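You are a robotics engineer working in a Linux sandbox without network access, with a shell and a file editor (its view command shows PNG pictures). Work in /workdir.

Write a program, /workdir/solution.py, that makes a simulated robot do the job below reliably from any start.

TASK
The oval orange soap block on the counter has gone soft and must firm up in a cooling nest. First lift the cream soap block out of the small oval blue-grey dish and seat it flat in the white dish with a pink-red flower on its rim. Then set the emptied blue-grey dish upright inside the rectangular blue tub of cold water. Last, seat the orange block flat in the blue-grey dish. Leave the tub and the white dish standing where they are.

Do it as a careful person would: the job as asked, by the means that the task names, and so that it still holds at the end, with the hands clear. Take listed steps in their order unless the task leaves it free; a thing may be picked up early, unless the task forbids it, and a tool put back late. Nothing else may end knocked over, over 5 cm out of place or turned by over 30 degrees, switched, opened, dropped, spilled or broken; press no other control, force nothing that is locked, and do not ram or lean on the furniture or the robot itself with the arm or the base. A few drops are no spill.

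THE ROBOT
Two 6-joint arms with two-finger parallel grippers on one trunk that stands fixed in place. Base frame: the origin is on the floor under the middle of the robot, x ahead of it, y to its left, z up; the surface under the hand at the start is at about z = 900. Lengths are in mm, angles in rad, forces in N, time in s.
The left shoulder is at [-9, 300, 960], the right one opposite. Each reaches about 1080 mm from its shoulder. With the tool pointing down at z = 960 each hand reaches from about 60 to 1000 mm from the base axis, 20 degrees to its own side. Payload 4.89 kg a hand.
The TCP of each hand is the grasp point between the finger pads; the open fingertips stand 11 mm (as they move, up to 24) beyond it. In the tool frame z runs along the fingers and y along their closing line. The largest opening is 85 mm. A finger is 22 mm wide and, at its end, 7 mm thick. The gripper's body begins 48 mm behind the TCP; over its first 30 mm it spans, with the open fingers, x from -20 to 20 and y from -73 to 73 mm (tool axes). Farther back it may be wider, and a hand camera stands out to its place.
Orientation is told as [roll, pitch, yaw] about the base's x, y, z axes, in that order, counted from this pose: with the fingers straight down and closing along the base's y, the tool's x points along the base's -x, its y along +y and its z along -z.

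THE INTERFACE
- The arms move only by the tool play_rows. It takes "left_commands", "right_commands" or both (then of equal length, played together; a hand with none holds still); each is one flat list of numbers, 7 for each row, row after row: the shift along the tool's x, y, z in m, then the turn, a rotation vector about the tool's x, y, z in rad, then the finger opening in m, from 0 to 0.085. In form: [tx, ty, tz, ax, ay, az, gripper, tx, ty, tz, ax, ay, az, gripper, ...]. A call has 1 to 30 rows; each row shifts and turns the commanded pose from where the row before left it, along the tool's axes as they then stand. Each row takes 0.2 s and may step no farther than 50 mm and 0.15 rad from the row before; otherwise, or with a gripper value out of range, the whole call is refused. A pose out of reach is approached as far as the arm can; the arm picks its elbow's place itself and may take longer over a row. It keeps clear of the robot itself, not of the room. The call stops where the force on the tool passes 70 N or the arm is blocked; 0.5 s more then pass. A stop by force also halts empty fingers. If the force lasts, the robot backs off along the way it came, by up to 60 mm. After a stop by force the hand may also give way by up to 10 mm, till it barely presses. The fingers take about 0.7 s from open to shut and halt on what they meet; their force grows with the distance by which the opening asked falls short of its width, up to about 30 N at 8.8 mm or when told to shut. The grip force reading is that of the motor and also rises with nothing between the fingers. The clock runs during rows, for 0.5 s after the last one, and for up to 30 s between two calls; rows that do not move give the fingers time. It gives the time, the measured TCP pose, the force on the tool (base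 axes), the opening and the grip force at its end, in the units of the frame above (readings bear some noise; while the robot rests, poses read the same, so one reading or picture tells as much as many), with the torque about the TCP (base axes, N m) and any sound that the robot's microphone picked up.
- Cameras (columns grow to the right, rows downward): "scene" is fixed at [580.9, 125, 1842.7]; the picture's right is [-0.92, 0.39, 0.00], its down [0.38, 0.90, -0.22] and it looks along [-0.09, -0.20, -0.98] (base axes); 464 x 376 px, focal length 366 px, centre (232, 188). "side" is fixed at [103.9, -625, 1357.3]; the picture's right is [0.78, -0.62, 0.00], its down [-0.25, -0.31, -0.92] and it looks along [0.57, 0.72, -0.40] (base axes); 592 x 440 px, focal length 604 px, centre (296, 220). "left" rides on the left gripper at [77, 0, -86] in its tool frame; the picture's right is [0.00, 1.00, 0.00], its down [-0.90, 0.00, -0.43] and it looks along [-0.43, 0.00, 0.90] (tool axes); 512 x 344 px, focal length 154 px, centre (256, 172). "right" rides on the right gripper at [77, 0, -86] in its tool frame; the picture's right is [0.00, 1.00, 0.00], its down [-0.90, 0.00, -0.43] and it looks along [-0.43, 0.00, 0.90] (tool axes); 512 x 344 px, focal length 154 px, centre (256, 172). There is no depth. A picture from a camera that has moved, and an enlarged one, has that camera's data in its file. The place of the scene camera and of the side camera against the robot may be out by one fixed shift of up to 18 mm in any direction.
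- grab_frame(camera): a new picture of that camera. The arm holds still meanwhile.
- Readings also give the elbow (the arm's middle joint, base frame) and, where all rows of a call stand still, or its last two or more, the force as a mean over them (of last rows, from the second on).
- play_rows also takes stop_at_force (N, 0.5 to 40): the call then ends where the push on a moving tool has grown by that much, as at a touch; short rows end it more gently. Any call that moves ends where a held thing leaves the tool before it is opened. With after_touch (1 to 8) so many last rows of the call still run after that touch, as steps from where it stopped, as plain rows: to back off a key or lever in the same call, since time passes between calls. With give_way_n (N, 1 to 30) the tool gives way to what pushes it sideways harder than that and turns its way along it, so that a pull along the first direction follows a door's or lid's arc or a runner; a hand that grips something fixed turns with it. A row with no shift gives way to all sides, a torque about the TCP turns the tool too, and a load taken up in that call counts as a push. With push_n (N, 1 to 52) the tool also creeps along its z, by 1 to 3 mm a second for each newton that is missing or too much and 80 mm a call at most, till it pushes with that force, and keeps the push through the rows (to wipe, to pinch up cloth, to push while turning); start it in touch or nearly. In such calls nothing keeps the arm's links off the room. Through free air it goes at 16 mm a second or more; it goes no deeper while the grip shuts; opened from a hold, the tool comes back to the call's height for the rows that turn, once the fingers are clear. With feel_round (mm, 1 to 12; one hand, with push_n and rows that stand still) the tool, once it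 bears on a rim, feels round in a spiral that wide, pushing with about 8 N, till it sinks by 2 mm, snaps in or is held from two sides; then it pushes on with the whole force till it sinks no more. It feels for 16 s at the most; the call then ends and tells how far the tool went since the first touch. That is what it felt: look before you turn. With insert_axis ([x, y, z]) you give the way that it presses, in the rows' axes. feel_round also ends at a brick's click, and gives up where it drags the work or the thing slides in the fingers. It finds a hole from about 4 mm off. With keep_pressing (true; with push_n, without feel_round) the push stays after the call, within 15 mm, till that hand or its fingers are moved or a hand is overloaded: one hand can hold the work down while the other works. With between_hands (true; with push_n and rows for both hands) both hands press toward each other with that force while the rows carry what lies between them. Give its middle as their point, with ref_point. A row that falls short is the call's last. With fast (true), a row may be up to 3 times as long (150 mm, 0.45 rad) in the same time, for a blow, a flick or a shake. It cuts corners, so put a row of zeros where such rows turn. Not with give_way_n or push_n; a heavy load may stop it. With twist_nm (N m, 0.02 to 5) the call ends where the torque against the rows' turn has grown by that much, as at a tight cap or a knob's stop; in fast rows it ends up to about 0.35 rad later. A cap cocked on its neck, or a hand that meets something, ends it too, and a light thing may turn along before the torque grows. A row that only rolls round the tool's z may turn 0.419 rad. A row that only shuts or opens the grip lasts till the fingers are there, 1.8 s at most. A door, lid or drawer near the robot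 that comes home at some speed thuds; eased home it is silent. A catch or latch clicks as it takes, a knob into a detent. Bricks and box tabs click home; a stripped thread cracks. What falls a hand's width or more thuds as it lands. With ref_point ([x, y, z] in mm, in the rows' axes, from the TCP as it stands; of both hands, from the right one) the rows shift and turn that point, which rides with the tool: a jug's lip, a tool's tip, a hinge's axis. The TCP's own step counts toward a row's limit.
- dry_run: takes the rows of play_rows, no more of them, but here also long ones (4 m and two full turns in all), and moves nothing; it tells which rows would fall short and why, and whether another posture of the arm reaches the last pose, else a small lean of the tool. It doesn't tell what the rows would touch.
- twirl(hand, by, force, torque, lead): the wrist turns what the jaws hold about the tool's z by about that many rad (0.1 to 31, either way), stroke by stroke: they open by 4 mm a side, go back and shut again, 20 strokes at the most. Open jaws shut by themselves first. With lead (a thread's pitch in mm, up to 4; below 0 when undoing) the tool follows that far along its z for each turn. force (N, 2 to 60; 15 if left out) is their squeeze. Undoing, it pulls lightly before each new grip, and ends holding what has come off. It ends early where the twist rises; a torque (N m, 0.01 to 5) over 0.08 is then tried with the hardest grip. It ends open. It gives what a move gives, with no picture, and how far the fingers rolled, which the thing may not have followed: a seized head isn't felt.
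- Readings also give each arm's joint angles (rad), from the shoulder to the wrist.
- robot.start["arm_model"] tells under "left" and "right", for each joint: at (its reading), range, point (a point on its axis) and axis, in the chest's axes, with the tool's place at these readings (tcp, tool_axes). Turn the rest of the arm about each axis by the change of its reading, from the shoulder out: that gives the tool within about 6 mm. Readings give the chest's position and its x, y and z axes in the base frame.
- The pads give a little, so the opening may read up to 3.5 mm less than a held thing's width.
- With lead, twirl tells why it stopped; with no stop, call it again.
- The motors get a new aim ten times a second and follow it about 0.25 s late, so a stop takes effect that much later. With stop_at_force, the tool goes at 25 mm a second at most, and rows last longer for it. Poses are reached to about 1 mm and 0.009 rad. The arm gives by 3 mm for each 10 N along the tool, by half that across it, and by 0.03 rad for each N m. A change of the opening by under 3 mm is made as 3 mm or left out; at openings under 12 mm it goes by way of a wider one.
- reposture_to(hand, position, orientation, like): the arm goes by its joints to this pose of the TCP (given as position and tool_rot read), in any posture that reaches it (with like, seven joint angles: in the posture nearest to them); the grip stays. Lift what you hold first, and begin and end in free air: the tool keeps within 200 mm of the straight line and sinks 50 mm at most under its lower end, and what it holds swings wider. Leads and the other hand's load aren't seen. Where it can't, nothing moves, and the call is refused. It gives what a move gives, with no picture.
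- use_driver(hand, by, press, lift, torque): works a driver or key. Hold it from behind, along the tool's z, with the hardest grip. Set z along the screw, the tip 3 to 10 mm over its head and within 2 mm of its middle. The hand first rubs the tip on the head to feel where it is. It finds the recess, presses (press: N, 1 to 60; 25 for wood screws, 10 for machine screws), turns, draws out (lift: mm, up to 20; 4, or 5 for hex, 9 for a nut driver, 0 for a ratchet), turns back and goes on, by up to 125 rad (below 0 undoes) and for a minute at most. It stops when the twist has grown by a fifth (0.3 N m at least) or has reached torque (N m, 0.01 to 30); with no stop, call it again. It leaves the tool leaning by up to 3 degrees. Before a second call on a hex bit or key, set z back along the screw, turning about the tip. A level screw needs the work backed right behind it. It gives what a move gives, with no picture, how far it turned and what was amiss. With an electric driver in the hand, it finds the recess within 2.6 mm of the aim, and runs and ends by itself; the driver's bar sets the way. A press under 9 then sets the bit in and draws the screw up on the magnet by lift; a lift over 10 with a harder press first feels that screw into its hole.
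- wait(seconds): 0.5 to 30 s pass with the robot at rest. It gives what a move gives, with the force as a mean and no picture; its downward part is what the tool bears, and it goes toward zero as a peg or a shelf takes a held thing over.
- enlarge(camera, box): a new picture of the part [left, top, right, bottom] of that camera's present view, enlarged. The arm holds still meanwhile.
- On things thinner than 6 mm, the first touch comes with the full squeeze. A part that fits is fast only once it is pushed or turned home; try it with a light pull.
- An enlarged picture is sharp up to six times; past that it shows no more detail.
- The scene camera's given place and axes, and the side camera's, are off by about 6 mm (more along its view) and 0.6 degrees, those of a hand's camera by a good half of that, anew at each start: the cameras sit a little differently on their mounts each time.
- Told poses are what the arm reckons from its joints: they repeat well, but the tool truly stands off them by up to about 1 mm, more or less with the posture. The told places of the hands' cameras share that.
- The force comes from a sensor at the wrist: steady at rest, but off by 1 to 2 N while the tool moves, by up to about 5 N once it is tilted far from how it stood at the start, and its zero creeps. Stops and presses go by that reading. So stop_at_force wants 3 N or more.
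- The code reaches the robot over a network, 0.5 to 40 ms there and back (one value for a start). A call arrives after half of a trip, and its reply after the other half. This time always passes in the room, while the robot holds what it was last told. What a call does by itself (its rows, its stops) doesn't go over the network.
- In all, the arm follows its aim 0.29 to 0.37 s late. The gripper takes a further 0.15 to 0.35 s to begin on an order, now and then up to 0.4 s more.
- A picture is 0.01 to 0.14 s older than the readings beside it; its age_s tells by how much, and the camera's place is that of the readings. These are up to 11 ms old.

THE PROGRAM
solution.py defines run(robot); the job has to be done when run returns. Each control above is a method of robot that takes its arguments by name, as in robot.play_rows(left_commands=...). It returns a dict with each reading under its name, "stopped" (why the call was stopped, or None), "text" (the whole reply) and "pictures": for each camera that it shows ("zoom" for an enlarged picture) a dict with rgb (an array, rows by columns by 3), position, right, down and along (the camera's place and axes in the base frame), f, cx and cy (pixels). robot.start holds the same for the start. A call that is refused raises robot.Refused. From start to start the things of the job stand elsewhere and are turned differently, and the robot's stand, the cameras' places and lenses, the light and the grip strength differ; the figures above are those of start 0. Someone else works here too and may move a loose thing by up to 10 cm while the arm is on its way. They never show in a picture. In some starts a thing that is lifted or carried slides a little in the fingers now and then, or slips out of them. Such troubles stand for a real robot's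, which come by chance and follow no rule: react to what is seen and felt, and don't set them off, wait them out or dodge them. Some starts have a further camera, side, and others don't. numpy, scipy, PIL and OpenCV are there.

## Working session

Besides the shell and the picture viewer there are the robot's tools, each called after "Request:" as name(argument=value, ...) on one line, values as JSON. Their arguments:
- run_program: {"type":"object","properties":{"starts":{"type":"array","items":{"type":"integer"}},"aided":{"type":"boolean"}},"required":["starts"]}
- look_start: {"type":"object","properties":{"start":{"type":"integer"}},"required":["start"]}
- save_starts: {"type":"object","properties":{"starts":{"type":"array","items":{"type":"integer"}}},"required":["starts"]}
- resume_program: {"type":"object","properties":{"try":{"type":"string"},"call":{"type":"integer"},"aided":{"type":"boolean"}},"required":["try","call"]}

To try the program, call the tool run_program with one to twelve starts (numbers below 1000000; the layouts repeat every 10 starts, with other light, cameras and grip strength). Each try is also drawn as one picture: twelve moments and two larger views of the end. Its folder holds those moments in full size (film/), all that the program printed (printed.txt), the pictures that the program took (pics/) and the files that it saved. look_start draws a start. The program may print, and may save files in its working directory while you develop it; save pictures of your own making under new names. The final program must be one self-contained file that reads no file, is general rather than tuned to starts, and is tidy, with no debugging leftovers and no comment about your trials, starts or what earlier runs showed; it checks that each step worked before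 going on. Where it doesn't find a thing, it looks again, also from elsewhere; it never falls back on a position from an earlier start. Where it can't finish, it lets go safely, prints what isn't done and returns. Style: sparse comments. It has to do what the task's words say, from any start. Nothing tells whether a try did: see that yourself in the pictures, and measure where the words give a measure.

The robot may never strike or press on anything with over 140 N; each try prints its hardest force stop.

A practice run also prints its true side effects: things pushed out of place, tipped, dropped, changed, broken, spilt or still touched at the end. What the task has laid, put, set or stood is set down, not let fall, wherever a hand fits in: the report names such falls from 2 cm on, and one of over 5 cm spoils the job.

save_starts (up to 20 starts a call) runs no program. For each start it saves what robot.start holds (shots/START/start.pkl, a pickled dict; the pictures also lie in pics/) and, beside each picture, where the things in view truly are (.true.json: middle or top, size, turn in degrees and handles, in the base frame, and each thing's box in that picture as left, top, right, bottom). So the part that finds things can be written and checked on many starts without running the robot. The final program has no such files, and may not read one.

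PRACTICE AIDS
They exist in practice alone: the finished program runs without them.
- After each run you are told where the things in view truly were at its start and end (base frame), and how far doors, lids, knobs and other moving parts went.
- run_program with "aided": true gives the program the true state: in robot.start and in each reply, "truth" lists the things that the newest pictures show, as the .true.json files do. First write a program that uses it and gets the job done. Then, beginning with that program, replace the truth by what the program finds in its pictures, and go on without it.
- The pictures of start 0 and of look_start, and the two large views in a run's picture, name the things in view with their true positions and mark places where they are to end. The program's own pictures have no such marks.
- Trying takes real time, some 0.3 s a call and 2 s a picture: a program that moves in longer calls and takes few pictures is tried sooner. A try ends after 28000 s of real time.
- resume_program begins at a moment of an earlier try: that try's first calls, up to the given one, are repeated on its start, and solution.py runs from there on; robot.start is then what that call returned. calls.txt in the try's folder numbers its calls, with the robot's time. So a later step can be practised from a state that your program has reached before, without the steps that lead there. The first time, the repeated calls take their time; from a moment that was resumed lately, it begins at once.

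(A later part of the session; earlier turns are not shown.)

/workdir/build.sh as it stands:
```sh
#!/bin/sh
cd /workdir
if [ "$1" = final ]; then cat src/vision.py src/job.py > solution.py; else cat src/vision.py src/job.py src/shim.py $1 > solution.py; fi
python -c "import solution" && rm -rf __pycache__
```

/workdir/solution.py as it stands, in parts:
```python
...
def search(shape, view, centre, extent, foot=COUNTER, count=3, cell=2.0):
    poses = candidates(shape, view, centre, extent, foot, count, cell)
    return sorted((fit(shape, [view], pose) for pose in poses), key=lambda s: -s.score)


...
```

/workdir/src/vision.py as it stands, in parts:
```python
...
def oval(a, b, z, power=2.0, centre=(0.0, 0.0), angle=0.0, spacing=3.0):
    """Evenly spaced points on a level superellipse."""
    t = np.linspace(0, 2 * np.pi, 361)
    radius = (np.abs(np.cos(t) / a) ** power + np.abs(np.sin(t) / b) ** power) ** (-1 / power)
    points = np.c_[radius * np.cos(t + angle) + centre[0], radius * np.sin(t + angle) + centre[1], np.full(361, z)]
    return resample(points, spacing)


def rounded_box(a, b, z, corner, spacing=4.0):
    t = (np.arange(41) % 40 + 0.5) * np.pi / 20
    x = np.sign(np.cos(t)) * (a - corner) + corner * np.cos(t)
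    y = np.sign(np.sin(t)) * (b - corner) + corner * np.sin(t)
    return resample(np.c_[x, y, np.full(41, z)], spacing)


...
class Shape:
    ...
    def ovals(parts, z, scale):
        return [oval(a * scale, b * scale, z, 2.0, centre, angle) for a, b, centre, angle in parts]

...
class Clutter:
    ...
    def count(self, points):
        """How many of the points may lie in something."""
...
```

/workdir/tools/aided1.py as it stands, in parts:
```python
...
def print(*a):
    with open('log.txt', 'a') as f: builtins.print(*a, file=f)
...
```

```bash
cd /workdir; ./build.sh final; awk 'length>120 {print FNR": "length": "$0}' solution.py; python -m pyflakes solution.py 2>&1 | head; python - <<'E'
import ast,re
src=open('/workdir/solution.py').read(); t=ast.parse(src)
names=[n.name for n in ast.walk(t) if isinstance(n,(ast.FunctionDef,ast.ClassDef))]
names+=[x.id for n in t.body if isinstance(n,ast.Assign) for tt in n.targets for x in ast.walk(tt) if isinstance(x,ast.Name)]
names+=[x.attr for x in ast.walk(t) if isinstance(x,ast.Attribute) and isinstance(x.ctx,ast.Store)]
print('used once:',[n for n in set(names) if len(re.findall(r'\b'+n+r'\b',src))<2])
print([l for l in src.split('\n') if re.search(r'open\(|pickle|truth|print|sleep|start \d',l)])
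E
grep -n "#" solution.py | grep -v -- "-----" | cut -c1-150; wc -l solution.py
```

```text
149: 121:                  [rim, rounded_box(76.2, 51.7, 49.6, 11)], [("blue", wall)], rounded_box(90, 65, 49, 20), 0.2, floor=4.0)
160: 122:     patches = [("leaf", np.concatenate(ovals(leaves, 24, 0.55))), ("flower", np.concatenate(ovals(petals[:1], 25, 0.55)))]
395: 128:     normal = [np.gradient(uv[..., 0], axis=k) * np.cos(angle) + np.gradient(uv[..., 1], axis=k) * np.sin(angle) for k in (1, 0)]
898: 123:         room = np.concatenate([oval(r, r, z, spacing=8) for r, z in ((20, -10), (40, -10), (60, -10), (65, 30), (85, 65))])
python3.13: No module named pyflakes
used once: ['run', '__matmul__']
['        print("Stopped:", reason)', '        print("Done:" if step in job.done else "NOT done:", step[0].name, "into the", step[1].name)']
15:# (log R/G, log B/G) against the bare counter, the spread about that hue, and how pale glare may make it
117:    rest: float      # height of the origin over what the thing stands on
118:    level: float     # height of the main outline
120:    lines: list      # sharp edges seen from above, the main outline first; none on a soap
121:    patches: list    # (colour, points); together they tell the thing by its colours
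123:    enough: float    # the score from which a match counts
126:    opening: tuple = None  # the oval through which lower lines are seen
222:        # all channels are cut off where the first one saturates, so that burnt-out parts have no hue
495:LOOK_HEIGHT = COUNTER + 150     # of the TCP, for close looks and for travel
497:CARRY_HEIGHT = COUNTER + 85     # of a carried thing's lowest point
539:        self.correction = np.zeros(3)   # of the camera's place, in the tool frame
541:        self.load = None                # (shape, pose in the tool frame)
619:    tool: Pose           # in the thing's frame
623:    aside: float = 0.0   # it is set down this far along its length, to leave room for a finger
701:STEPS = [(CREAM, FLOWERED, [DISH]), (DISH, TUB, []), (ORANGE, DISH, [TUB])]   # thing, vessel, what else is near
703:NEAT, PASSABLE, ANYWHERE = 4.5, 8.0, 35.0   # how far off the middle of its dish a soap may lie
712:        self.missed = {}        # where a thing last seemed not to be
714:        self.unsettled = set()  # handled, and not felt to stand in its vessel since
715:        self.blocked = []       # tool poses at which a grasp has failed
857:            return True     # missed here before and then found unmoved: the view is poor
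1102:                return      # in place already, with no room to take it up again
1143 solution.py
```

```bash
cd /workdir; python - <<'E'
v=open('src/vision.py').read()
def rep(s,a,b):
    assert s.count(a)==1,a
    return s.replace(a,b)
v=rep(v,'''                 [rim, rounded_box(76.2, 51.7, 49.6, 11)], [("blue", wall)], rounded_box(90, 65, 49, 20), 0.2, floor=4.0)
''','''                 [rim, rounded_box(76.2, 51.7, 49.6, 11)], [("blue", wall)], rounded_box(90, 65, 49, 20), 0.2,
                 floor=4.0)
''')
v=rep(v,'''    patches = [("leaf", np.concatenate(ovals(leaves, 24, 0.55))), ("flower", np.concatenate(ovals(petals[:1], 25, 0.55)))]
''','''    patches = [("leaf", np.concatenate(ovals(leaves, 24, 0.55))), ("flower", ovals(petals, 25, 0.55)[0])]
''')
v=rep(v,'''    normal = [np.gradient(uv[..., 0], axis=k) * np.cos(angle) + np.gradient(uv[..., 1], axis=k) * np.sin(angle) for k in (1, 0)]
''','''    normal = [np.gradient(uv[..., 0], axis=k) * np.cos(angle) + np.gradient(uv[..., 1], axis=k) * np.sin(angle)
              for k in (1, 0)]
''')
open('src/vision.py','w').write(v)
j=open('src/job.py').read()
j=rep(j,'''        room = np.concatenate([oval(r, r, z, spacing=8) for r, z in ((20, -10), (40, -10), (60, -10), (65, 30), (85, 65))])
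''','''        rings = ((20, -10), (40, -10), (60, -10), (65, 30), (85, 65))
        room = np.concatenate([oval(radius, radius, z, spacing=8) for radius, z in rings])
''')
j=rep(j,'''            return True     # missed here before and then found unmoved: the view is poor
''','''            return True     # measured anew and found unmoved, so this view is a poor one
''')
open('src/job.py','w').write(j)
E
./build.sh final; awk 'length>120' solution.py; tail -14 solution.py; md5sum solution.py; cp solution.py out/solution_final_a.py
```

```text
                self.transfer(*step)
            self.done.append(step)


def run(robot):
    job = Job(robot)
    try:
        job.work()
    except (Failure, robot.Refused) as reason:
        print("Stopped:", reason)
    for hand in job.hands:
        hand.park()
    for step in STEPS:
        print("Done:" if step in job.done else "NOT done:", step[0].name, "into the", step[1].name)
34ef0aed9cbf3d953f6ec6e34f97d2f9  solution.py
```

Request:
run_program(starts=[3310,3421,3532,3643,3754,3865,3976,4087,4198,4209])

```text
start 3310: the program ran to its end; ended at 314 s after 220 calls; force stops 0; side effects: none; picture: runs/028_start3310/film.png
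truly, at the start (base frame, mm): milk soap bar middle [580.0, 20.0, 929.0], turned 178.0 degrees; flower dish top [631.0, 224.0, 906.0], turned 108.0 degrees; soap dish middle [580.0, 20.0, 914.0], turned 90.0 degrees; tablet tub top [691.0, -216.0, 904.0], turned 177.0 degrees; honey soap bar middle [618.0, -327.0, 915.0], turned 4.0 degrees; grey dish top [580.0, 20.0, 916.0], turned 90.0 degrees; flowered soap dish middle [631.0, 224.0, 912.0], turned 108.0 degrees; make-up sponge middle [569.0, 320.0, 914.0]; laundry tablet tub middle [691.0, -216.0, 925.0], turned 177.0 degrees; heated roller middle [802.0, -329.0, 973.0], turned -90.0 degrees; clothes peg jaw middle [517.0, -447.0, 905.0], turned to -0.0 degrees (shut 0.0, open 11.0); clothes peg middle [522.0, -452.0, 905.0], turned -130.0 degrees; heated roller middle [679.0, -460.0, 929.0], turned -90.0 degrees; make-up mirror head middle [869.0, 210.0, 1150.0], turned to 0.0 degrees (shut -35.0, open 35.0); heated roller middle [802.0, -383.0, 973.0], turned -90.0 degrees; roller heater lid middle [828.0, -410.0, 1007.0], turned to -0.0 degrees (shut 0.0, open 100.0)
truly, at the end (base frame, mm): milk soap bar middle [630.0, 224.0, 919.0], turned -161.0 degrees; flower dish top [631.0, 224.0, 906.0], turned 108.0 degrees; soap dish middle [703.0, -223.0, 918.0], turned -91.0 degrees; tablet tub top [692.0, -223.0, 904.0], turned 179.0 degrees; honey soap bar middle [702.0, -224.0, 935.0], turned -1.0 degrees; grey dish top [703.0, -223.0, 920.0], turned -91.0 degrees; clothes peg jaw middle [517.0, -447.0, 905.0], turned to -0.0 degrees (shut 0.0, open 11.0); clothes peg middle [522.0, -452.0, 905.0], turned -130.0 degrees; make-up sponge middle [569.0, 320.0, 914.0]; mask spatula middle [548.0, 520.0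, 902.0], turned -85.0 degrees; clothes peg jaw middle [546.0, -551.0, 905.0], turned to -0.0 degrees (shut 0.0, open 11.0); clothes peg middle [552.0, -549.0, 905.0], turned -70.0 degrees; face powder compact lid middle [648.0, 440.0, 915.0], turned to -0.0 degrees (shut 0.0, open 150.0); mixing cup middle [569.0, 590.0, 935.0], turned -90.0 degrees; face powder compact middle [649.0, 440.0, 905.0], turned -78.0 degrees; heated roller middle [679.0, -460.0, 929.0], turned -90.0 degrees
truly, parts that move: clothes peg jaw turns from 0 (shut) to 11 (open) degrees: -0 at the start, -0 to -0 on the way, -0 at the end; make-up mirror head turns from -35 (shut) to 35 (open) degrees: 0 at the start, 0 to 0 on the way, 0 at the end; roller heater lid turns from 0 (shut) to 100 (open) degrees: -0 at the start, -0 to -0 on the way, -0 at the end; face powder compact lid turns from 0 (shut) to 150 (open) degrees: -0 at the start, -0 to -0 on the way, -0 at the end; clothes peg jaw turns from 0 (shut) to 11 (open) degrees: -0 at the start, -0 to -0 on the way, -0 at the end; clothes peg jaw turns from 0 (shut) to 11 (open) degrees: -0 at the start, -0 to -0 on the way, -0 at the end; make-up mirror switch turns from -7 (shut) to 7 (open) degrees: -7 at the start, -7 to -7 on the way, -7 at the end; straightener top arm turns from 0 (shut) to 9 (open) degrees: 9 at the start, 9 to 9 on the way, 9 at the end
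Done: cream soap into the flowered dish
Done: blue-grey dish into the blue tub
Done: orange soap into the blue-grey dish

start 3421: the program ran to its end; ended at 152 s after 124 calls; force stops 0; side effects: none; picture: runs/028_start3421/film.png
truly, at the start (base frame, mm): milk soap bar middle [530.0, 120.0, 929.0], turned 178.0 degrees; flower dish top [451.0, 261.0, 906.0], turned -29.0 degrees; soap dish middle [530.0, 120.0, 914.0], turned 90.0 degrees; tablet tub top [511.0, -135.0, 904.0], turned -175.0 degrees; honey soap bar middle [590.0, -262.0, 915.0], turned 128.0 degrees; grey dish top [530.0, 120.0, 916.0], turned 90.0 degrees; flowered soap dish middle [451.0, 261.0, 912.0], turned -29.0 degrees; laundry tablet tub middle [511.0, -135.0, 925.0], turned -175.0 degrees; clothes peg jaw middle [467.0, -348.0, 905.0], turned to -0.0 degrees (shut 0.0, open 11.0); clothes peg middle [472.0, -352.0, 905.0], turned -130.0 degrees; heated roller middle [629.0, -360.0, 929.0], turned -90.0 degrees; make-up sponge middle [519.0, 420.0, 914.0]; heated roller middle [752.0, -229.0, 973.0], turned -90.0 degrees; heated roller middle [752.0, -283.0, 973.0], turned -90.0 degrees; roller heater lid middle [778.0, -310.0, 1007.0], turned to -0.0 degrees (shut 0.0, open 100.0); make-up mirror head middle [819.0, 310.0, 1150.0], turned to 0.0 degrees (shut -35.0, open 35.0)
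truly, at the end (base frame, mm): milk soap bar middle [451.0, 260.0, 919.0], turned -119.0 degrees; flower dish top [451.0, 261.0, 906.0], turned -29.0 degrees; soap dish middle [524.0, -134.0, 918.0], turned 95.0 degrees; tablet tub top [511.0, -135.0, 904.0], turned -175.0 degrees; honey soap bar middle [522.0, -135.0, 935.0], turned -176.0 degrees; grey dish top [524.0, -134.0, 920.0], turned 95.0 degrees; clothes peg jaw middle [467.0, -348.0, 905.0], turned to -0.0 degrees (shut 0.0, open 11.0); clothes peg middle [472.0, -352.0, 905.0], turned -130.0 degrees; make-up sponge middle [519.0, 420.0, 914.0]; clothes peg jaw middle [496.0, -451.0, 905.0], turned to -0.0 degrees (shut 0.0, open 11.0); clothes peg middle [502.0, -449.0, 905.0], turned -70.0 degrees; flowered soap dish middle [451.0, 261.0, 912.0], turned -29.0 degrees; heated roller middle [629.0, -360.0, 929.0], turned -90.0 degrees; face powder compact lid middle [599.0, 540.0, 915.0], turned to -0.0 degrees (shut 0.0, open 150.0); face powder compact middle [599.0, 540.0, 905.0], turned -78.0 degrees; laundry tablet tub middle [511.0, -135.0, 925.0], turned -175.0 degrees
truly, parts that move: clothes peg jaw turns from 0 (shut) to 11 (open) degrees: -0 at the start, -0 to -0 on the way, -0 at the end; roller heater lid turns from 0 (shut) to 100 (open) degrees: -0 at the start, -0 to -0 on the way, -0 at the end; make-up mirror head turns from -35 (shut) to 35 (open) degrees: 0 at the start, 0 to 0 on the way, 0 at the end; clothes peg jaw turns from 0 (shut) to 11 (open) degrees: -0 at the start, -0 to -0 on the way, -0 at the end; clothes peg jaw turns from 0 (shut) to 11 (open) degrees: -0 at the start, -0 to -0 on the way, -0 at the end; roller heater switch turns from -7 (shut) to 7 (open) degrees: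 -7 at the start, -7 to -7 on the way, -7 at the end; face powder compact lid turns from 0 (shut) to 150 (open) degrees: -0 at the start, -0 to -0 on the way, -0 at the end; make-up mirror switch turns from -7 (shut) to 7 (open) degrees: -7 at the start, -7 to -7 on the way, -7 at the end
Done: cream soap into the flowered dish
Done: blue-grey dish into the blue tub
Done: orange soap into the blue-grey dish

start 3532: the program ran to its end; ended at 156 s after 126 calls; force stops 0; side effects: none; picture: runs/028_start3532/film.png
truly, at the start (base frame, mm): milk soap bar middle [480.0, 70.0, 929.0], turned 178.0 degrees; flower dish top [581.0, 299.0, 906.0], turned -151.0 degrees; soap dish middle [480.0, 70.0, 914.0], turned 90.0 degrees; tablet tub top [451.0, -148.0, 904.0], turned 10.0 degrees; honey soap bar middle [495.0, -298.0, 915.0], turned -121.0 degrees; grey dish top [480.0, 70.0, 916.0], turned 90.0 degrees; laundry tablet tub middle [451.0, -148.0, 925.0], turned 10.0 degrees; heated roller middle [702.0, -279.0, 973.0], turned -90.0 degrees; heated roller middle [702.0, -333.0, 973.0], turned -90.0 degrees; straightener top arm middle [673.0, -40.0, 945.0], turned to 9.0 degrees (shut 0.0, open 9.0); roller heater lid middle [728.0, -360.0, 1007.0], turned to -0.0 degrees (shut 0.0, open 100.0); heated roller middle [756.0, -279.0, 973.0], turned -90.0 degrees; heated roller middle [702.0, -387.0, 973.0], turned -90.0 degrees; heated roller middle [579.0, -410.0, 929.0], turned -90.0 degrees; heated roller middle [756.0, -333.0, 973.0], turned -90.0 degrees; make-up mirror head middle [769.0, 260.0, 1150.0], turned to 0.0 degrees (shut -35.0, open 35.0)
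truly, at the end (base frame, mm): milk soap bar middle [580.0, 299.0, 919.0], turned 120.0 degrees; flower dish top [581.0, 299.0, 906.0], turned -151.0 degrees; soap dish middle [441.0, -150.0, 918.0], turned 99.0 degrees; tablet tub top [451.0, -148.0, 904.0], turned 10.0 degrees; honey soap bar middle [440.0, -149.0, 935.0], turned -170.0 degrees; grey dish top [441.0, -150.0, 920.0], turned 99.0 degrees; make-up sponge middle [469.0, 370.0, 914.0]; clothes peg jaw middle [417.0, -398.0, 905.0], turned to -0.0 degrees (shut 0.0, open 11.0); clothes peg middle [422.0, -402.0, 905.0], turned -130.0 degrees; heated roller middle [579.0, -410.0, 929.0], turned -90.0 degrees; clothes peg middle [452.0, -499.0, 905.0], turned -70.0 degrees; clothes peg jaw middle [446.0, -501.0, 905.0], turned to -0.0 degrees (shut 0.0, open 11.0); face powder compact lid middle [549.0, 490.0, 915.0], turned to -0.0 degrees (shut 0.0, open 150.0); face powder compact middle [549.0, 490.0, 905.0], turned -78.0 degrees; flowered soap dish middle [581.0, 299.0, 912.0], turned -151.0 degrees; mask spatula middle [448.0, 570.0, 902.0], turned -85.0 degrees
truly, parts that move: straightener top arm turns from 0 (shut) to 9 (open) degrees: 9 at the start, 9 to 9 on the way, 9 at the end; roller heater lid turns from 0 (shut) to 100 (open) degrees: -0 at the start, -0 to -0 on the way, -0 at the end; make-up mirror head turns from -35 (shut) to 35 (open) degrees: 0 at the start, 0 to 0 on the way, 0 at the end; clothes peg jaw turns from 0 (shut) to 11 (open) degrees: -0 at the start, -0 to -0 on the way, -0 at the end; clothes peg jaw turns from 0 (shut) to 11 (open) degrees: -0 at the start, -0 to -0 on the way, -0 at the end; make-up mirror switch turns from -7 (shut) to 7 (open) degrees: -7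 at the start, -7 to -7 on the way, -7 at the end; face powder compact lid turns from 0 (shut) to 150 (open) degrees: -0 at the start, -0 to -0 on the way, -0 at the end; clothes peg jaw turns from 0 (shut) to 11 (open) degrees: -0 at the start, -0 to -0 on the way, -0 at the end
Done: cream soap into the flowered dish
Done: blue-grey dish into the blue tub
Done: orange soap into the blue-grey dish

start 3643: the program ran to its end; ended at 168 s after 138 calls; force stops 0; side effects: none; picture: runs/028_start3643/film.png
truly, at the start (base frame, mm): milk soap bar middle [580.0, 70.0, 929.0], turned 178.0 degrees; flower dish top [641.0, 284.0, 906.0], turned 91.0 degrees; soap dish middle [580.0, 70.0, 914.0], turned 90.0 degrees; tablet tub top [698.0, -162.0, 904.0], turned -3.0 degrees; honey soap bar middle [642.0, -260.0, 915.0], turned -12.0 degrees; grey dish top [580.0, 70.0, 916.0], turned 90.0 degrees; laundry tablet tub middle [698.0, -162.0, 925.0], turned -3.0 degrees; heated roller middle [802.0, -279.0, 973.0], turned -90.0 degrees; clothes peg jaw middle [517.0, -398.0, 905.0], turned to -0.0 degrees (shut 0.0, open 11.0); clothes peg middle [522.0, -402.0, 905.0], turned -130.0 degrees; heated roller middle [679.0, -410.0, 929.0], turned -90.0 degrees; heated roller middle [802.0, -333.0, 973.0], turned -90.0 degrees; straightener top arm middle [773.0, -40.0, 945.0], turned to 9.0 degrees (shut 0.0, open 9.0); make-up sponge middle [569.0, 370.0, 914.0]; roller heater lid middle [828.0, -360.0, 1007.0], turned to -0.0 degrees (shut 0.0, open 100.0); flowered soap dish middle [641.0, 284.0, 912.0], turned 91.0 degrees
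truly, at the end (base frame, mm): milk soap bar middle [641.0, 284.0, 919.0], turned -178.0 degrees; flower dish top [641.0, 284.0, 906.0], turned 91.0 degrees; soap dish middle [707.0, -162.0, 918.0], turned 86.0 degrees; tablet tub top [698.0, -162.0, 904.0], turned -3.0 degrees; honey soap bar middle [706.0, -161.0, 935.0], turned -4.0 degrees; grey dish top [707.0, -162.0, 920.0], turned 86.0 degrees; clothes peg jaw middle [517.0, -398.0, 905.0], turned to -0.0 degrees (shut 0.0, open 11.0); clothes peg middle [522.0, -402.0, 905.0], turned -130.0 degrees; make-up sponge middle [569.0, 370.0, 914.0]; clothes peg jaw middle [546.0, -501.0, 905.0], turned to -0.0 degrees (shut 0.0, open 11.0); clothes peg middle [552.0, -499.0, 905.0], turned -70.0 degrees; mask spatula middle [548.0, 570.0, 902.0], turned -85.0 degrees; heated roller middle [679.0, -410.0, 929.0], turned -90.0 degrees; flowered soap dish middle [641.0, 284.0, 912.0], turned 91.0 degrees; face powder compact lid middle [649.0, 490.0, 915.0], turned to -0.0 degrees (shut 0.0, open 150.0); face powder compact middle [649.0, 490.0, 905.0], turned -78.0 degrees
truly, parts that move: clothes peg jaw turns from 0 (shut) to 11 (open) degrees: -0 at the start, -0 to -0 on the way, -0 at the end; straightener top arm turns from 0 (shut) to 9 (open) degrees: 9 at the start, 9 to 9 on the way, 9 at the end; roller heater lid turns from 0 (shut) to 100 (open) degrees: -0 at the start, -0 to -0 on the way, -0 at the end; make-up mirror head turns from -35 (shut) to 35 (open) degrees: 0 at the start, 0 to 0 on the way, 0 at the end; clothes peg jaw turns from 0 (shut) to 11 (open) degrees: -0 at the start, -0 to -0 on the way, -0 at the end; clothes peg jaw turns from 0 (shut) to 11 (open) degrees: -0 at the start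, -0 to -0 on the way, -0 at the end; face powder compact lid turns from 0 (shut) to 150 (open) degrees: -0 at the start, -0 to -0 on the way, -0 at the end; make-up mirror switch turns from -7 (shut) to 7 (open) degrees: -7 at the start, -7 to -7 on the way, -7 at the end
Done: cream soap into the flowered dish
Done: blue-grey dish into the blue tub
Done: orange soap into the blue-grey dish

start 3754: the program ran to its end; ended at 153 s after 125 calls; force stops 0; side effects: none; picture: runs/028_start3754/film.png
truly, at the start (base frame, mm): milk soap bar middle [530.0, 20.0, 929.0], turned 178.0 degrees; flower dish top [638.0, 293.0, 906.0], turned 113.0 degrees; soap dish middle [530.0, 20.0, 914.0], turned 90.0 degrees; tablet tub top [490.0, -126.0, 904.0], turned -91.0 degrees; honey soap bar middle [430.0, -347.0, 915.0], turned -10.0 degrees; grey dish top [530.0, 20.0, 916.0], turned 90.0 degrees; make-up mirror head middle [819.0, 210.0, 1150.0], turned to 0.0 degrees (shut -35.0, open 35.0); laundry tablet tub middle [490.0, -126.0, 925.0], turned -91.0 degrees; make-up sponge middle [519.0, 320.0, 914.0]; flowered soap dish middle [638.0, 293.0, 912.0], turned 113.0 degrees; heated roller middle [752.0, -329.0, 973.0], turned -90.0 degrees; clothes peg jaw middle [467.0, -448.0, 905.0], turned to -0.0 degrees (shut 0.0, open 11.0); clothes peg middle [472.0, -452.0, 905.0], turned -130.0 degrees; heated roller middle [752.0, -383.0, 973.0], turned -90.0 degrees; heated roller middle [629.0, -460.0, 929.0], turned -90.0 degrees; roller heater lid middle [778.0, -410.0, 1007.0], turned to -0.0 degrees (shut 0.0, open 100.0)
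truly, at the end (base frame, mm): milk soap bar middle [638.0, 292.0, 919.0], turned -156.0 degrees; flower dish top [638.0, 293.0, 906.0], turned 113.0 degrees; soap dish middle [489.0, -120.0, 918.0], turned 180.0 degrees; tablet tub top [490.0, -126.0, 904.0], turned -91.0 degrees; honey soap bar middle [488.0, -122.0, 935.0], turned 87.0 degrees; grey dish top [489.0, -120.0, 920.0], turned 180.0 degrees; make-up sponge middle [519.0, 320.0, 914.0]; clothes peg jaw middle [467.0, -448.0, 905.0], turned to -0.0 degrees (shut 0.0, open 11.0); clothes peg middle [472.0, -452.0, 905.0], turned -130.0 degrees; mask spatula middle [498.0, 520.0, 902.0], turned -85.0 degrees; face powder compact lid middle [599.0, 440.0, 915.0], turned to -0.0 degrees (shut 0.0, open 150.0); face powder compact middle [599.0, 440.0, 905.0], turned -78.0 degrees; heated roller middle [629.0, -460.0, 929.0], turned -90.0 degrees; clothes peg jaw middle [496.0, -551.0, 905.0], turned to -0.0 degrees (shut 0.0, open 11.0); clothes peg middle [502.0, -549.0, 905.0], turned -70.0 degrees; mixing cup middle [519.0, 590.0, 935.0], turned -90.0 degrees
truly, parts that move: make-up mirror head turns from -35 (shut) to 35 (open) degrees: 0 at the start, 0 to 0 on the way, 0 at the end; clothes peg jaw turns from 0 (shut) to 11 (open) degrees: -0 at the start, -0 to -0 on the way, -0 at the end; roller heater lid turns from 0 (shut) to 100 (open) degrees: -0 at the start, -0 to -0 on the way, -0 at the end; face powder compact lid turns from 0 (shut) to 150 (open) degrees: -0 at the start, -0 to -0 on the way, -0 at the end; straightener top arm turns from 0 (shut) to 9 (open) degrees: 9 at the start, 9 to 9 on the way, 9 at the end; clothes peg jaw turns from 0 (shut) to 11 (open) degrees: -0 at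 the start, -0 to -0 on the way, -0 at the end; clothes peg jaw turns from 0 (shut) to 11 (open) degrees: -0 at the start, -0 to -0 on the way, -0 at the end; make-up mirror switch turns from -7 (shut) to 7 (open) degrees: -7 at the start, -7 to -7 on the way, -7 at the end
Done: cream soap into the flowered dish
Done: blue-grey dish into the blue tub
Done: orange soap into the blue-grey dish

start 3865: the program ran to its end; ended at 187 s after 146 calls; force stops 0; side effects: none; picture: runs/028_start3865/film.png
truly, at the start (base frame, mm): milk soap bar middle [480.0, 20.0, 929.0], turned 178.0 degrees; flower dish top [563.0, 210.0, 906.0], turned -61.0 degrees; soap dish middle [480.0, 20.0, 914.0], turned 90.0 degrees; tablet tub top [438.0, -140.0, 904.0], turned -87.0 degrees; honey soap bar middle [505.0, -403.0, 915.0], turned -105.0 degrees; grey dish top [480.0, 20.0, 916.0], turned 90.0 degrees; make-up mirror head middle [769.0, 210.0, 1150.0], turned to 0.0 degrees (shut -35.0, open 35.0); roller heater lid middle [728.0, -410.0, 1007.0], turned to -0.0 degrees (shut 0.0, open 100.0); heated roller middle [702.0, -383.0, 973.0], turned -90.0 degrees; heated roller middle [702.0, -329.0, 973.0], turned -90.0 degrees; flowered soap dish middle [563.0, 210.0, 912.0], turned -61.0 degrees; heated roller middle [702.0, -437.0, 973.0], turned -90.0 degrees; heated roller middle [579.0, -460.0, 929.0], turned -90.0 degrees; heated roller middle [702.0, -491.0, 973.0], turned -90.0 degrees; heated roller middle [756.0, -383.0, 973.0], turned -90.0 degrees; heated roller middle [756.0, -329.0, 973.0], turned -90.0 degrees
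truly, at the end (base frame, mm): milk soap bar middle [563.0, 210.0, 919.0], turned -149.0 degrees; flower dish top [563.0, 210.0, 906.0], turned -61.0 degrees; soap dish middle [439.0, -150.0, 918.0], turned 3.0 degrees; tablet tub top [438.0, -140.0, 904.0], turned -87.0 degrees; honey soap bar middle [439.0, -153.0, 935.0], turned 93.0 degrees; grey dish top [439.0, -150.0, 920.0], turned 3.0 degrees; make-up sponge middle [469.0, 320.0, 914.0]; clothes peg jaw middle [417.0, -447.0, 905.0], turned to -0.0 degrees (shut 0.0, open 11.0); clothes peg middle [422.0, -452.0, 905.0], turned -130.0 degrees; face powder compact lid middle [548.0, 440.0, 915.0], turned to -0.0 degrees (shut 0.0, open 150.0); heated roller middle [579.0, -460.0, 929.0], turned -90.0 degrees; face powder compact middle [549.0, 440.0, 905.0], turned -78.0 degrees; mask spatula middle [448.0, 520.0, 902.0], turned -85.0 degrees; clothes peg middle [452.0, -549.0, 905.0], turned -70.0 degrees; clothes peg jaw middle [446.0, -551.0, 905.0], turned to -0.0 degrees (shut 0.0, open 11.0); mixing cup middle [469.0, 590.0, 935.0], turned -90.0 degrees
truly, parts that move: make-up mirror head turns from -35 (shut) to 35 (open) degrees: 0 at the start, 0 to 0 on the way, 0 at the end; roller heater lid turns from 0 (shut) to 100 (open) degrees: -0 at the start, -0 to -0 on the way, -0 at the end; straightener top arm turns from 0 (shut) to 9 (open) degrees: 9 at the start, 9 to 9 on the way, 9 at the end; make-up mirror switch turns from -7 (shut) to 7 (open) degrees: -7 at the start, -7 to -7 on the way, -7 at the end; face powder compact lid turns from 0 (shut) to 150 (open) degrees: -0 at the start, -0 to -0 on the way, -0 at the end; clothes peg jaw turns from 0 (shut) to 11 (open) degrees: -0 at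 the start, -0 to -0 on the way, -0 at the end; clothes peg jaw turns from 0 (shut) to 11 (open) degrees: -0 at the start, -0 to -0 on the way, -0 at the end; clothes peg jaw turns from 0 (shut) to 11 (open) degrees: -0 at the start, -0 to -0 on the way, -0 at the end
Done: cream soap into the flowered dish
Done: blue-grey dish into the blue tub
Done: orange soap into the blue-grey dish

start 3976: the program ran to its end; ended at 161 s after 124 calls; force stops 0; side effects: none; picture: runs/028_start3976/film.png
truly, at the start (base frame, mm): milk soap bar middle [530.0, 70.0, 929.0], turned 178.0 degrees; flower dish top [614.0, 217.0, 906.0], turned 39.0 degrees; soap dish middle [530.0, 70.0, 914.0], turned 90.0 degrees; tablet tub top [477.0, -114.0, 904.0], turned 119.0 degrees; honey soap bar middle [638.0, -308.0, 915.0], turned 170.0 degrees; grey dish top [530.0, 70.0, 916.0], turned 90.0 degrees; flowered soap dish middle [614.0, 217.0, 912.0], turned 39.0 degrees; make-up mirror head middle [819.0, 260.0, 1150.0], turned to 0.0 degrees (shut -35.0, open 35.0); heated roller middle [629.0, -410.0, 929.0], turned -90.0 degrees; make-up sponge middle [519.0, 370.0, 914.0]; clothes peg jaw middle [467.0, -397.0, 905.0], turned to -0.0 degrees (shut 0.0, open 11.0); roller heater lid middle [778.0, -360.0, 1007.0], turned to -0.0 degrees (shut 0.0, open 100.0); clothes peg middle [472.0, -402.0, 905.0], turned -130.0 degrees; heated roller middle [752.0, -279.0, 973.0], turned -90.0 degrees; heated roller middle [752.0, -333.0, 973.0], turned -90.0 degrees; heated roller middle [752.0, -387.0, 973.0], turned -90.0 degrees
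truly, at the end (base frame, mm): milk soap bar middle [614.0, 217.0, 919.0], turned 130.0 degrees; flower dish top [614.0, 217.0, 906.0], turned 39.0 degrees; soap dish middle [471.0, -105.0, 918.0], turned -150.0 degrees; tablet tub top [477.0, -114.0, 904.0], turned 119.0 degrees; honey soap bar middle [471.0, -105.0, 935.0], turned 118.0 degrees; grey dish top [471.0, -105.0, 920.0], turned -150.0 degrees; clothes peg jaw middle [467.0, -397.0, 905.0], turned to -0.0 degrees (shut 0.0, open 11.0); clothes peg middle [472.0, -402.0, 905.0], turned -130.0 degrees; make-up sponge middle [519.0, 370.0, 914.0]; clothes peg jaw middle [496.0, -501.0, 905.0], turned to -0.0 degrees (shut 0.0, open 11.0); clothes peg middle [502.0, -499.0, 905.0], turned -70.0 degrees; heated roller middle [629.0, -410.0, 929.0], turned -90.0 degrees; face powder compact lid middle [598.0, 490.0, 915.0], turned to -0.0 degrees (shut 0.0, open 150.0); mask spatula middle [498.0, 570.0, 902.0], turned -85.0 degrees; face powder compact middle [599.0, 490.0, 905.0], turned -78.0 degrees; flowered soap dish middle [614.0, 217.0, 912.0], turned 39.0 degrees
truly, parts that move: make-up mirror head turns from -35 (shut) to 35 (open) degrees: 0 at the start, 0 to 0 on the way, 0 at the end; clothes peg jaw turns from 0 (shut) to 11 (open) degrees: -0 at the start, -0 to -0 on the way, -0 at the end; roller heater lid turns from 0 (shut) to 100 (open) degrees: -0 at the start, -0 to -0 on the way, -0 at the end; clothes peg jaw turns from 0 (shut) to 11 (open) degrees: -0 at the start, -0 to -0 on the way, -0 at the end; clothes peg jaw turns from 0 (shut) to 11 (open) degrees: -0 at the start, -0 to -0 on the way, -0 at the end; make-up mirror switch turns from -7 (shut) to 7 (open) degrees: -7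 at the start, -7 to -7 on the way, -7 at the end; straightener top arm turns from 0 (shut) to 9 (open) degrees: 9 at the start, 9 to 9 on the way, 9 at the end; face powder compact lid turns from 0 (shut) to 150 (open) degrees: -0 at the start, -0 to -0 on the way, -0 at the end
Done: cream soap into the flowered dish
Done: blue-grey dish into the blue tub
Done: orange soap into the blue-grey dish

start 4087: the program ran to its end; ended at 156 s after 126 calls; force stops 0; side effects: none; picture: runs/028_start4087/film.png
truly, at the start (base frame, mm): milk soap bar middle [580.0, 70.0, 929.0], turned 178.0 degrees; flower dish top [625.0, 211.0, 906.0], turned 47.0 degrees; soap dish middle [580.0, 70.0, 914.0], turned 90.0 degrees; tablet tub top [500.0, -79.0, 904.0], turned 98.0 degrees; honey soap bar middle [593.0, -218.0, 915.0], turned -45.0 degrees; grey dish top [580.0, 70.0, 916.0], turned 90.0 degrees; laundry tablet tub middle [500.0, -79.0, 925.0], turned 98.0 degrees; flowered soap dish middle [625.0, 211.0, 912.0], turned 47.0 degrees; make-up sponge middle [569.0, 370.0, 914.0]; clothes peg jaw middle [517.0, -398.0, 905.0], turned to -0.0 degrees (shut 0.0, open 11.0); clothes peg middle [522.0, -402.0, 905.0], turned -130.0 degrees; make-up mirror head middle [869.0, 260.0, 1150.0], turned to 0.0 degrees (shut -35.0, open 35.0)
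truly, at the end (base frame, mm): milk soap bar middle [625.0, 212.0, 919.0], turned 138.0 degrees; flower dish top [625.0, 211.0, 906.0], turned 47.0 degrees; soap dish middle [500.0, -83.0, 918.0], turned 9.0 degrees; tablet tub top [500.0, -79.0, 904.0], turned 99.0 degrees; honey soap bar middle [501.0, -83.0, 935.0], turned -80.0 degrees; grey dish top [500.0, -83.0, 920.0], turned 9.0 degrees; clothes peg jaw middle [517.0, -398.0, 905.0], turned to -0.0 degrees (shut 0.0, open 11.0); clothes peg middle [522.0, -402.0, 905.0], turned -130.0 degrees; make-up sponge middle [569.0, 370.0, 914.0]; clothes peg jaw middle [546.0, -501.0, 905.0], turned to -0.0 degrees (shut 0.0, open 11.0); clothes peg middle [552.0, -499.0, 905.0], turned -70.0 degrees; mask spatula middle [548.0, 570.0, 902.0], turned -85.0 degrees; heated roller middle [679.0, -410.0, 929.0], turned -90.0 degrees; face powder compact lid middle [649.0, 490.0, 915.0], turned to -0.0 degrees (shut 0.0, open 150.0); face powder compact middle [649.0, 490.0, 905.0], turned -78.0 degrees; flowered soap dish middle [625.0, 211.0, 912.0], turned 47.0 degrees
truly, parts that move: clothes peg jaw turns from 0 (shut) to 11 (open) degrees: -0 at the start, -0 to -0 on the way, -0 at the end; make-up mirror head turns from -35 (shut) to 35 (open) degrees: 0 at the start, 0 to 0 on the way, 0 at the end; face powder compact lid turns from 0 (shut) to 150 (open) degrees: -0 at the start, -0 to -0 on the way, -0 at the end; make-up mirror switch turns from -7 (shut) to 7 (open) degrees: -7 at the start, -7 to -7 on the way, -7 at the end; clothes peg jaw turns from 0 (shut) to 11 (open) degrees: -0 at the start, -0 to -0 on the way, -0 at the end; clothes peg jaw turns from 0 (shut) to 11 (open) degrees: -0 at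 the start, -0 to -0 on the way, -0 at the end; straightener top arm turns from 0 (shut) to 9 (open) degrees: 9 at the start, 9 to 9 on the way, 9 at the end; hair straightener switch turns from -7 (shut) to 7 (open) degrees: -7 at the start, -7 to -7 on the way, -7 at the end
Done: cream soap into the flowered dish
Done: blue-grey dish into the blue tub
Done: orange soap into the blue-grey dish

start 4198: the program ran to its end; ended at 179 s after 143 calls; force stops 0; side effects: none; picture: runs/028_start4198/film.png
truly, at the start (base frame, mm): milk soap bar middle [480.0, 120.0, 929.0], turned 178.0 degrees; flower dish top [438.0, 316.0, 906.0], turned -82.0 degrees; soap dish middle [480.0, 120.0, 914.0], turned 90.0 degrees; tablet tub top [441.0, -32.0, 904.0], turned -56.0 degrees; honey soap bar middle [548.0, -221.0, 915.0], turned 12.0 degrees; grey dish top [480.0, 120.0, 916.0], turned 90.0 degrees; flowered soap dish middle [438.0, 316.0, 912.0], turned -82.0 degrees; make-up mirror head middle [769.0, 310.0, 1150.0], turned to 0.0 degrees (shut -35.0, open 35.0); make-up sponge middle [469.0, 420.0, 914.0]; laundry tablet tub middle [441.0, -32.0, 925.0], turned -56.0 degrees; heated roller middle [702.0, -229.0, 973.0], turned -90.0 degrees; make-up mirror switch middle [723.0, 310.0, 925.0], turned to -7.0 degrees (shut -7.0, open 7.0); straightener top arm middle [673.0, 10.0, 945.0], turned to 9.0 degrees (shut 0.0, open 9.0); heated roller middle [702.0, -283.0, 973.0], turned -90.0 degrees; clothes peg jaw middle [417.0, -348.0, 905.0], turned to -0.0 degrees (shut 0.0, open 11.0); clothes peg middle [422.0, -352.0, 905.0], turned -130.0 degrees
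truly, at the end (base frame, mm): milk soap bar middle [438.0, 316.0, 919.0], turned -171.0 degrees; flower dish top [438.0, 316.0, 906.0], turned -82.0 degrees; soap dish middle [445.0, -39.0, 918.0], turned 32.0 degrees; tablet tub top [441.0, -32.0, 904.0], turned -56.0 degrees; honey soap bar middle [445.0, -36.0, 935.0], turned -57.0 degrees; grey dish top [445.0, -39.0, 920.0], turned 32.0 degrees; make-up sponge middle [469.0, 420.0, 914.0]; clothes peg middle [422.0, -352.0, 905.0], turned -130.0 degrees; clothes peg jaw middle [417.0, -348.0, 905.0], turned to -0.0 degrees (shut 0.0, open 11.0); flowered soap dish middle [438.0, 316.0, 912.0], turned -82.0 degrees; clothes peg middle [452.0, -449.0, 905.0], turned -70.0 degrees; clothes peg jaw middle [446.0, -451.0, 905.0], turned to -0.0 degrees (shut 0.0, open 11.0); heated roller middle [579.0, -360.0, 929.0], turned -90.0 degrees; face powder compact lid middle [549.0, 540.0, 915.0], turned to -0.0 degrees (shut 0.0, open 150.0); heated roller middle [702.0, -391.0, 973.0], turned -90.0 degrees; face powder compact middle [549.0, 540.0, 905.0], turned -78.0 degrees
truly, parts that move: make-up mirror head turns from -35 (shut) to 35 (open) degrees: 0 at the start, 0 to 0 on the way, 0 at the end; make-up mirror switch turns from -7 (shut) to 7 (open) degrees: -7 at the start, -7 to -7 on the way, -7 at the end; straightener top arm turns from 0 (shut) to 9 (open) degrees: 9 at the start, 9 to 9 on the way, 9 at the end; clothes peg jaw turns from 0 (shut) to 11 (open) degrees: -0 at the start, -0 to -0 on the way, -0 at the end; roller heater lid turns from 0 (shut) to 100 (open) degrees: -0 at the start, -0 to -0 on the way, -0 at the end; clothes peg jaw turns from 0 (shut) to 11 (open) degrees: -0 at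 the start, -0 to -0 on the way, -0 at the end; clothes peg jaw turns from 0 (shut) to 11 (open) degrees: -0 at the start, -0 to -0 on the way, -0 at the end; face powder compact lid turns from 0 (shut) to 150 (open) degrees: -0 at the start, -0 to -0 on the way, -0 at the end
Done: cream soap into the flowered dish
Done: blue-grey dish into the blue tub
Done: orange soap into the blue-grey dish

start 4209: the program ran to its end; ended at 171 s after 136 calls; force stops 0; side effects: none; picture: runs/028_start4209/film.png
truly, at the start (base frame, mm): milk soap bar middle [580.0, 70.0, 929.0], turned 178.0 degrees; flower dish top [682.0, 236.0, 906.0], turned 43.0 degrees; soap dish middle [580.0, 70.0, 914.0], turned 90.0 degrees; tablet tub top [526.0, -106.0, 904.0], turned 34.0 degrees; honey soap bar middle [670.0, -330.0, 915.0], turned -11.0 degrees; grey dish top [580.0, 70.0, 916.0], turned 90.0 degrees; laundry tablet tub middle [526.0, -106.0, 925.0], turned 34.0 degrees; clothes peg jaw middle [517.0, -398.0, 905.0], turned to -0.0 degrees (shut 0.0, open 11.0); clothes peg middle [522.0, -402.0, 905.0], turned -130.0 degrees; heated roller middle [679.0, -410.0, 929.0], turned -90.0 degrees; make-up sponge middle [569.0, 370.0, 914.0]; heated roller middle [802.0, -279.0, 973.0], turned -90.0 degrees; flowered soap dish middle [682.0, 236.0, 912.0], turned 43.0 degrees; heated roller middle [802.0, -333.0, 973.0], turned -90.0 degrees; roller heater lid middle [828.0, -360.0, 1007.0], turned to -0.0 degrees (shut 0.0, open 100.0); clothes peg middle [552.0, -499.0, 905.0], turned -70.0 degrees
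truly, at the end (base frame, mm): milk soap bar middle [682.0, 236.0, 919.0], turned 133.0 degrees; flower dish top [682.0, 236.0, 906.0], turned 43.0 degrees; soap dish middle [534.0, -102.0, 918.0], turned 125.0 degrees; tablet tub top [526.0, -106.0, 904.0], turned 34.0 degrees; honey soap bar middle [532.0, -103.0, 935.0], turned 35.0 degrees; grey dish top [534.0, -102.0, 920.0], turned 125.0 degrees; clothes peg jaw middle [517.0, -398.0, 905.0], turned to -0.0 degrees (shut 0.0, open 11.0); clothes peg middle [522.0, -402.0, 905.0], turned -130.0 degrees; make-up sponge middle [569.0, 370.0, 914.0]; clothes peg jaw middle [546.0, -501.0, 905.0], turned to -0.0 degrees (shut 0.0, open 11.0); clothes peg middle [552.0, -499.0, 905.0], turned -70.0 degrees; mask spatula middle [548.0, 570.0, 902.0], turned -85.0 degrees; heated roller middle [679.0, -410.0, 929.0], turned -90.0 degrees; face powder compact lid middle [649.0, 490.0, 915.0], turned to -0.0 degrees (shut 0.0, open 150.0); face powder compact middle [649.0, 490.0, 905.0], turned -78.0 degrees; laundry tablet tub middle [526.0, -106.0, 925.0], turned 34.0 degrees
truly, parts that move: clothes peg jaw turns from 0 (shut) to 11 (open) degrees: -0 at the start, -0 to -0 on the way, -0 at the end; roller heater lid turns from 0 (shut) to 100 (open) degrees: -0 at the start, -0 to -0 on the way, -0 at the end; make-up mirror head turns from -35 (shut) to 35 (open) degrees: 0 at the start, 0 to 0 on the way, 0 at the end; clothes peg jaw turns from 0 (shut) to 11 (open) degrees: -0 at the start, -0 to -0 on the way, -0 at the end; clothes peg jaw turns from 0 (shut) to 11 (open) degrees: -0 at the start, -0 to -0 on the way, -0 at the end; face powder compact lid turns from 0 (shut) to 150 (open) degrees: -0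 at the start, -0 to -0 on the way, -0 at the end; make-up mirror switch turns from -7 (shut) to 7 (open) degrees: -7 at the start, -7 to -7 on the way, -7 at the end; straightener top arm turns from 0 (shut) to 9 (open) degrees: 9 at the start, 9 to 9 on the way, 9 at the end
Done: cream soap into the flowered dish
Done: blue-grey dish into the blue tub
Done: orange soap into the blue-grey dish
```

```bash
cd /workdir; ls runs/028_start3310 runs/028_start3310/film; ls runs/028_start3310/pics | grep png | wc -l; ls runs/028_start3310/pics | grep png | tr '\n' ' ' | cut -c1-1800; echo; cat runs/028_start3310/printed.txt | head; cat tools/mont.py
```

```text
runs/028_start3310:
calls.txt
film
film.png
pics
printed.txt
solution.py

runs/028_start3310/film:
00_0s.png
01_18s.png
02_36s.png
03_62s.png
04_79s.png
05_98s.png
06_121s.png
07_151s.png
08_189s.png
09_235s.png
10_279s.png
11_314s.png
111
000_left.png 000_right.png 000_scene.png 000_side.png 002_left.png 004_right.png 005_scene.png 006_zoom.png 007_zoom.png 008_zoom.png 009_zoom.png 010_zoom.png 014_zoom.png 016_zoom.png 018_zoom.png 021_zoom.png 023_zoom.png 024_left.png 027_zoom.png 028_zoom.png 029_left.png 033_zoom.png 035_zoom.png 039_zoom.png 041_zoom.png 042_zoom.png 045_zoom.png 046_zoom.png 054_zoom.png 055_zoom.png 059_zoom.png 061_zoom.png 064_zoom.png 067_zoom.png 069_zoom.png 070_right.png 073_zoom.png 074_right.png 078_zoom.png 081_zoom.png 084_zoom.png 091_zoom.png 092_right.png 094_zoom.png 096_zoom.png 099_zoom.png 100_right.png 104_zoom.png 108_zoom.png 109_right.png 111_zoom.png 113_zoom.png 114_right.png 118_zoom.png 120_zoom.png 125_zoom.png 126_right.png 128_zoom.png 131_zoom.png 133_zoom.png 134_right.png 138_zoom.png 140_zoom.png 145_zoom.png 146_right.png 148_zoom.png 150_zoom.png 151_right.png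 155_zoom.png 158_zoom.png 159_right.png 162_zoom.png 164_zoom.png 165_right.png 169_zoom.png 172_zoom.png 173_right.png 175_zoom.png 177_zoom.png 178_right.png 183_zoom.png 185_zoom.png 188_zoom.png 193_zoom.png 194_zoom.png 196_zoom.png 197_zoom.png 199_zoom.png 200_zoom.png 208_zoom.png 209_zoom.png 211_zoom.png 212_zoom.png 213_right.png 215_zoom.png 216_right.png 220_zoom.png 222_zoom.png 225_zoom.png 227_zoom.png 228_zoom.png 230_zoom.png 231_zoom.png 239_zoom.png 240_zoom.png 242_zoom.png 243_zoom.png 245_zoom.png 246_zoom.png 249_zoom.png 250_zoom.png 

Done: cream soap into the flowered dish
Done: blue-grey dish into the blue tub
Done: orange soap into the blue-grey dish
import pickle, sys, numpy as np, cv2
def mont(ims, cols, path, scale=1):
    h=max(i.shape[0] for i in ims); w=max(i.shape[1] for i in ims)
    rows=(len(ims)+cols-1)//cols
    M=np.zeros((rows*h,cols*w,3),np.uint8)
    for k,i in enumerate(ims):
        M[k//cols*h:k//cols*h+i.shape[0],k%cols*w:k%cols*w+i.shape[1]]=i
    if scale!=1: M=cv2.resize(M,None,fx=scale,fy=scale,interpolation=cv2.INTER_CUBIC)
    cv2.imwrite(path,M[...,::-1])
if __name__=='__main__':
    cam=sys.argv[1]; ims=[]
    for s in sys.argv[4:]:
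        d=pickle.load(open(f'shots/{s}/start.pkl','rb'))
        im=d['pictures'][cam]['rgb'].copy(); cv2.putText(im,s,(5,20),0,0.7,(255,0,0),2); ims.append(im)
    mont(ims,int(sys.argv[3]),sys.argv[2])
```

View /workdir/runs/028_start3310/film.png

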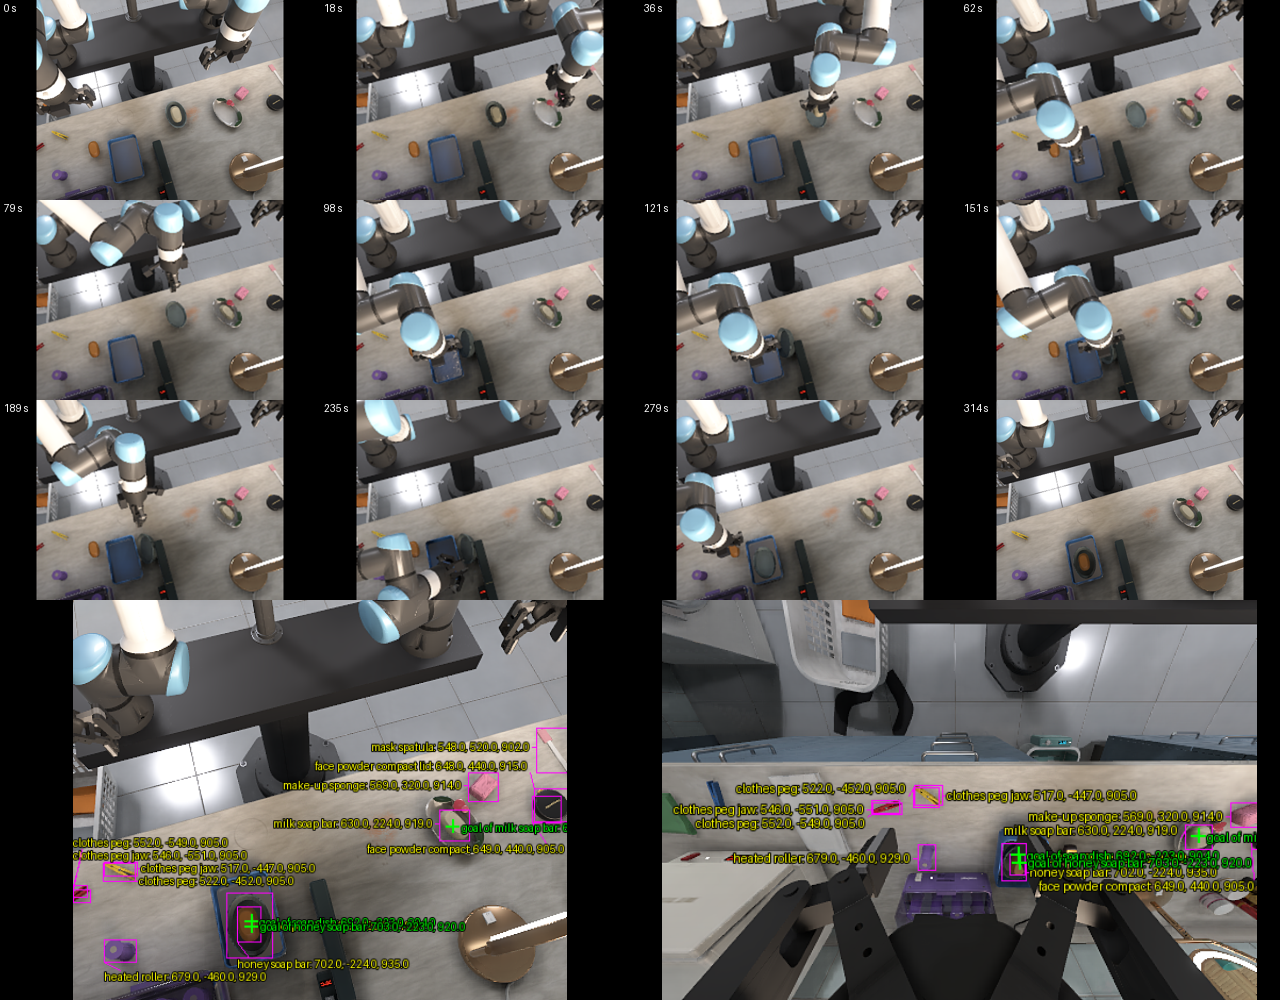

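```bash
cd /workdir; python - <<'E'
import cv2,numpy as np,glob,json
d='runs/028_start3310/pics/'
ids=[94,96,99,104,111,113,118,120,128,131,133,138,140,148,150,155,162,164,169,177,183,185,188,193]
ims=[]
for i in ids:
    im=cv2.resize(cv2.imread(d+'%03d_zoom.png'%i),(266,200)); cv2.putText(im,str(i),(4,16),0,.6,(0,255,255),2); ims.append(im)
cv2.imwrite('out/m.png',np.vstack([np.hstack(ims[k:k+6]) for k in range(0,24,6)]))
print(open(d+'096_zoom.json').read()[:600])
E
awk '$2>88 && $2<112' runs/028_start3310/calls.txt
```

```text
{"position": [588.3, -126.1, 1135.9], "right": [-0.001, 1.0, -0.0001], "down": [0.9025, 0.0009, 0.4308], "along": [0.4308, 0.0003, -0.9025], "f": 344.1, "cx": 257.1, "cy": 218.9, "age_s": 0.039}
70 88.5 s play_rows
71 88.5 s enlarge
72 91.6 s play_rows
73 92.8 s play_rows
74 94.4 s play_rows
75 97.8 s play_rows
76 97.8 s enlarge
77 98.0 s grab_frame
78 98.9 s play_rows
79 98.9 s enlarge
80 100.5 s play_rows
81 100.5 s enlarge
82 103.8 s play_rows
83 103.8 s enlarge
84 105.5 s grab_frame
```

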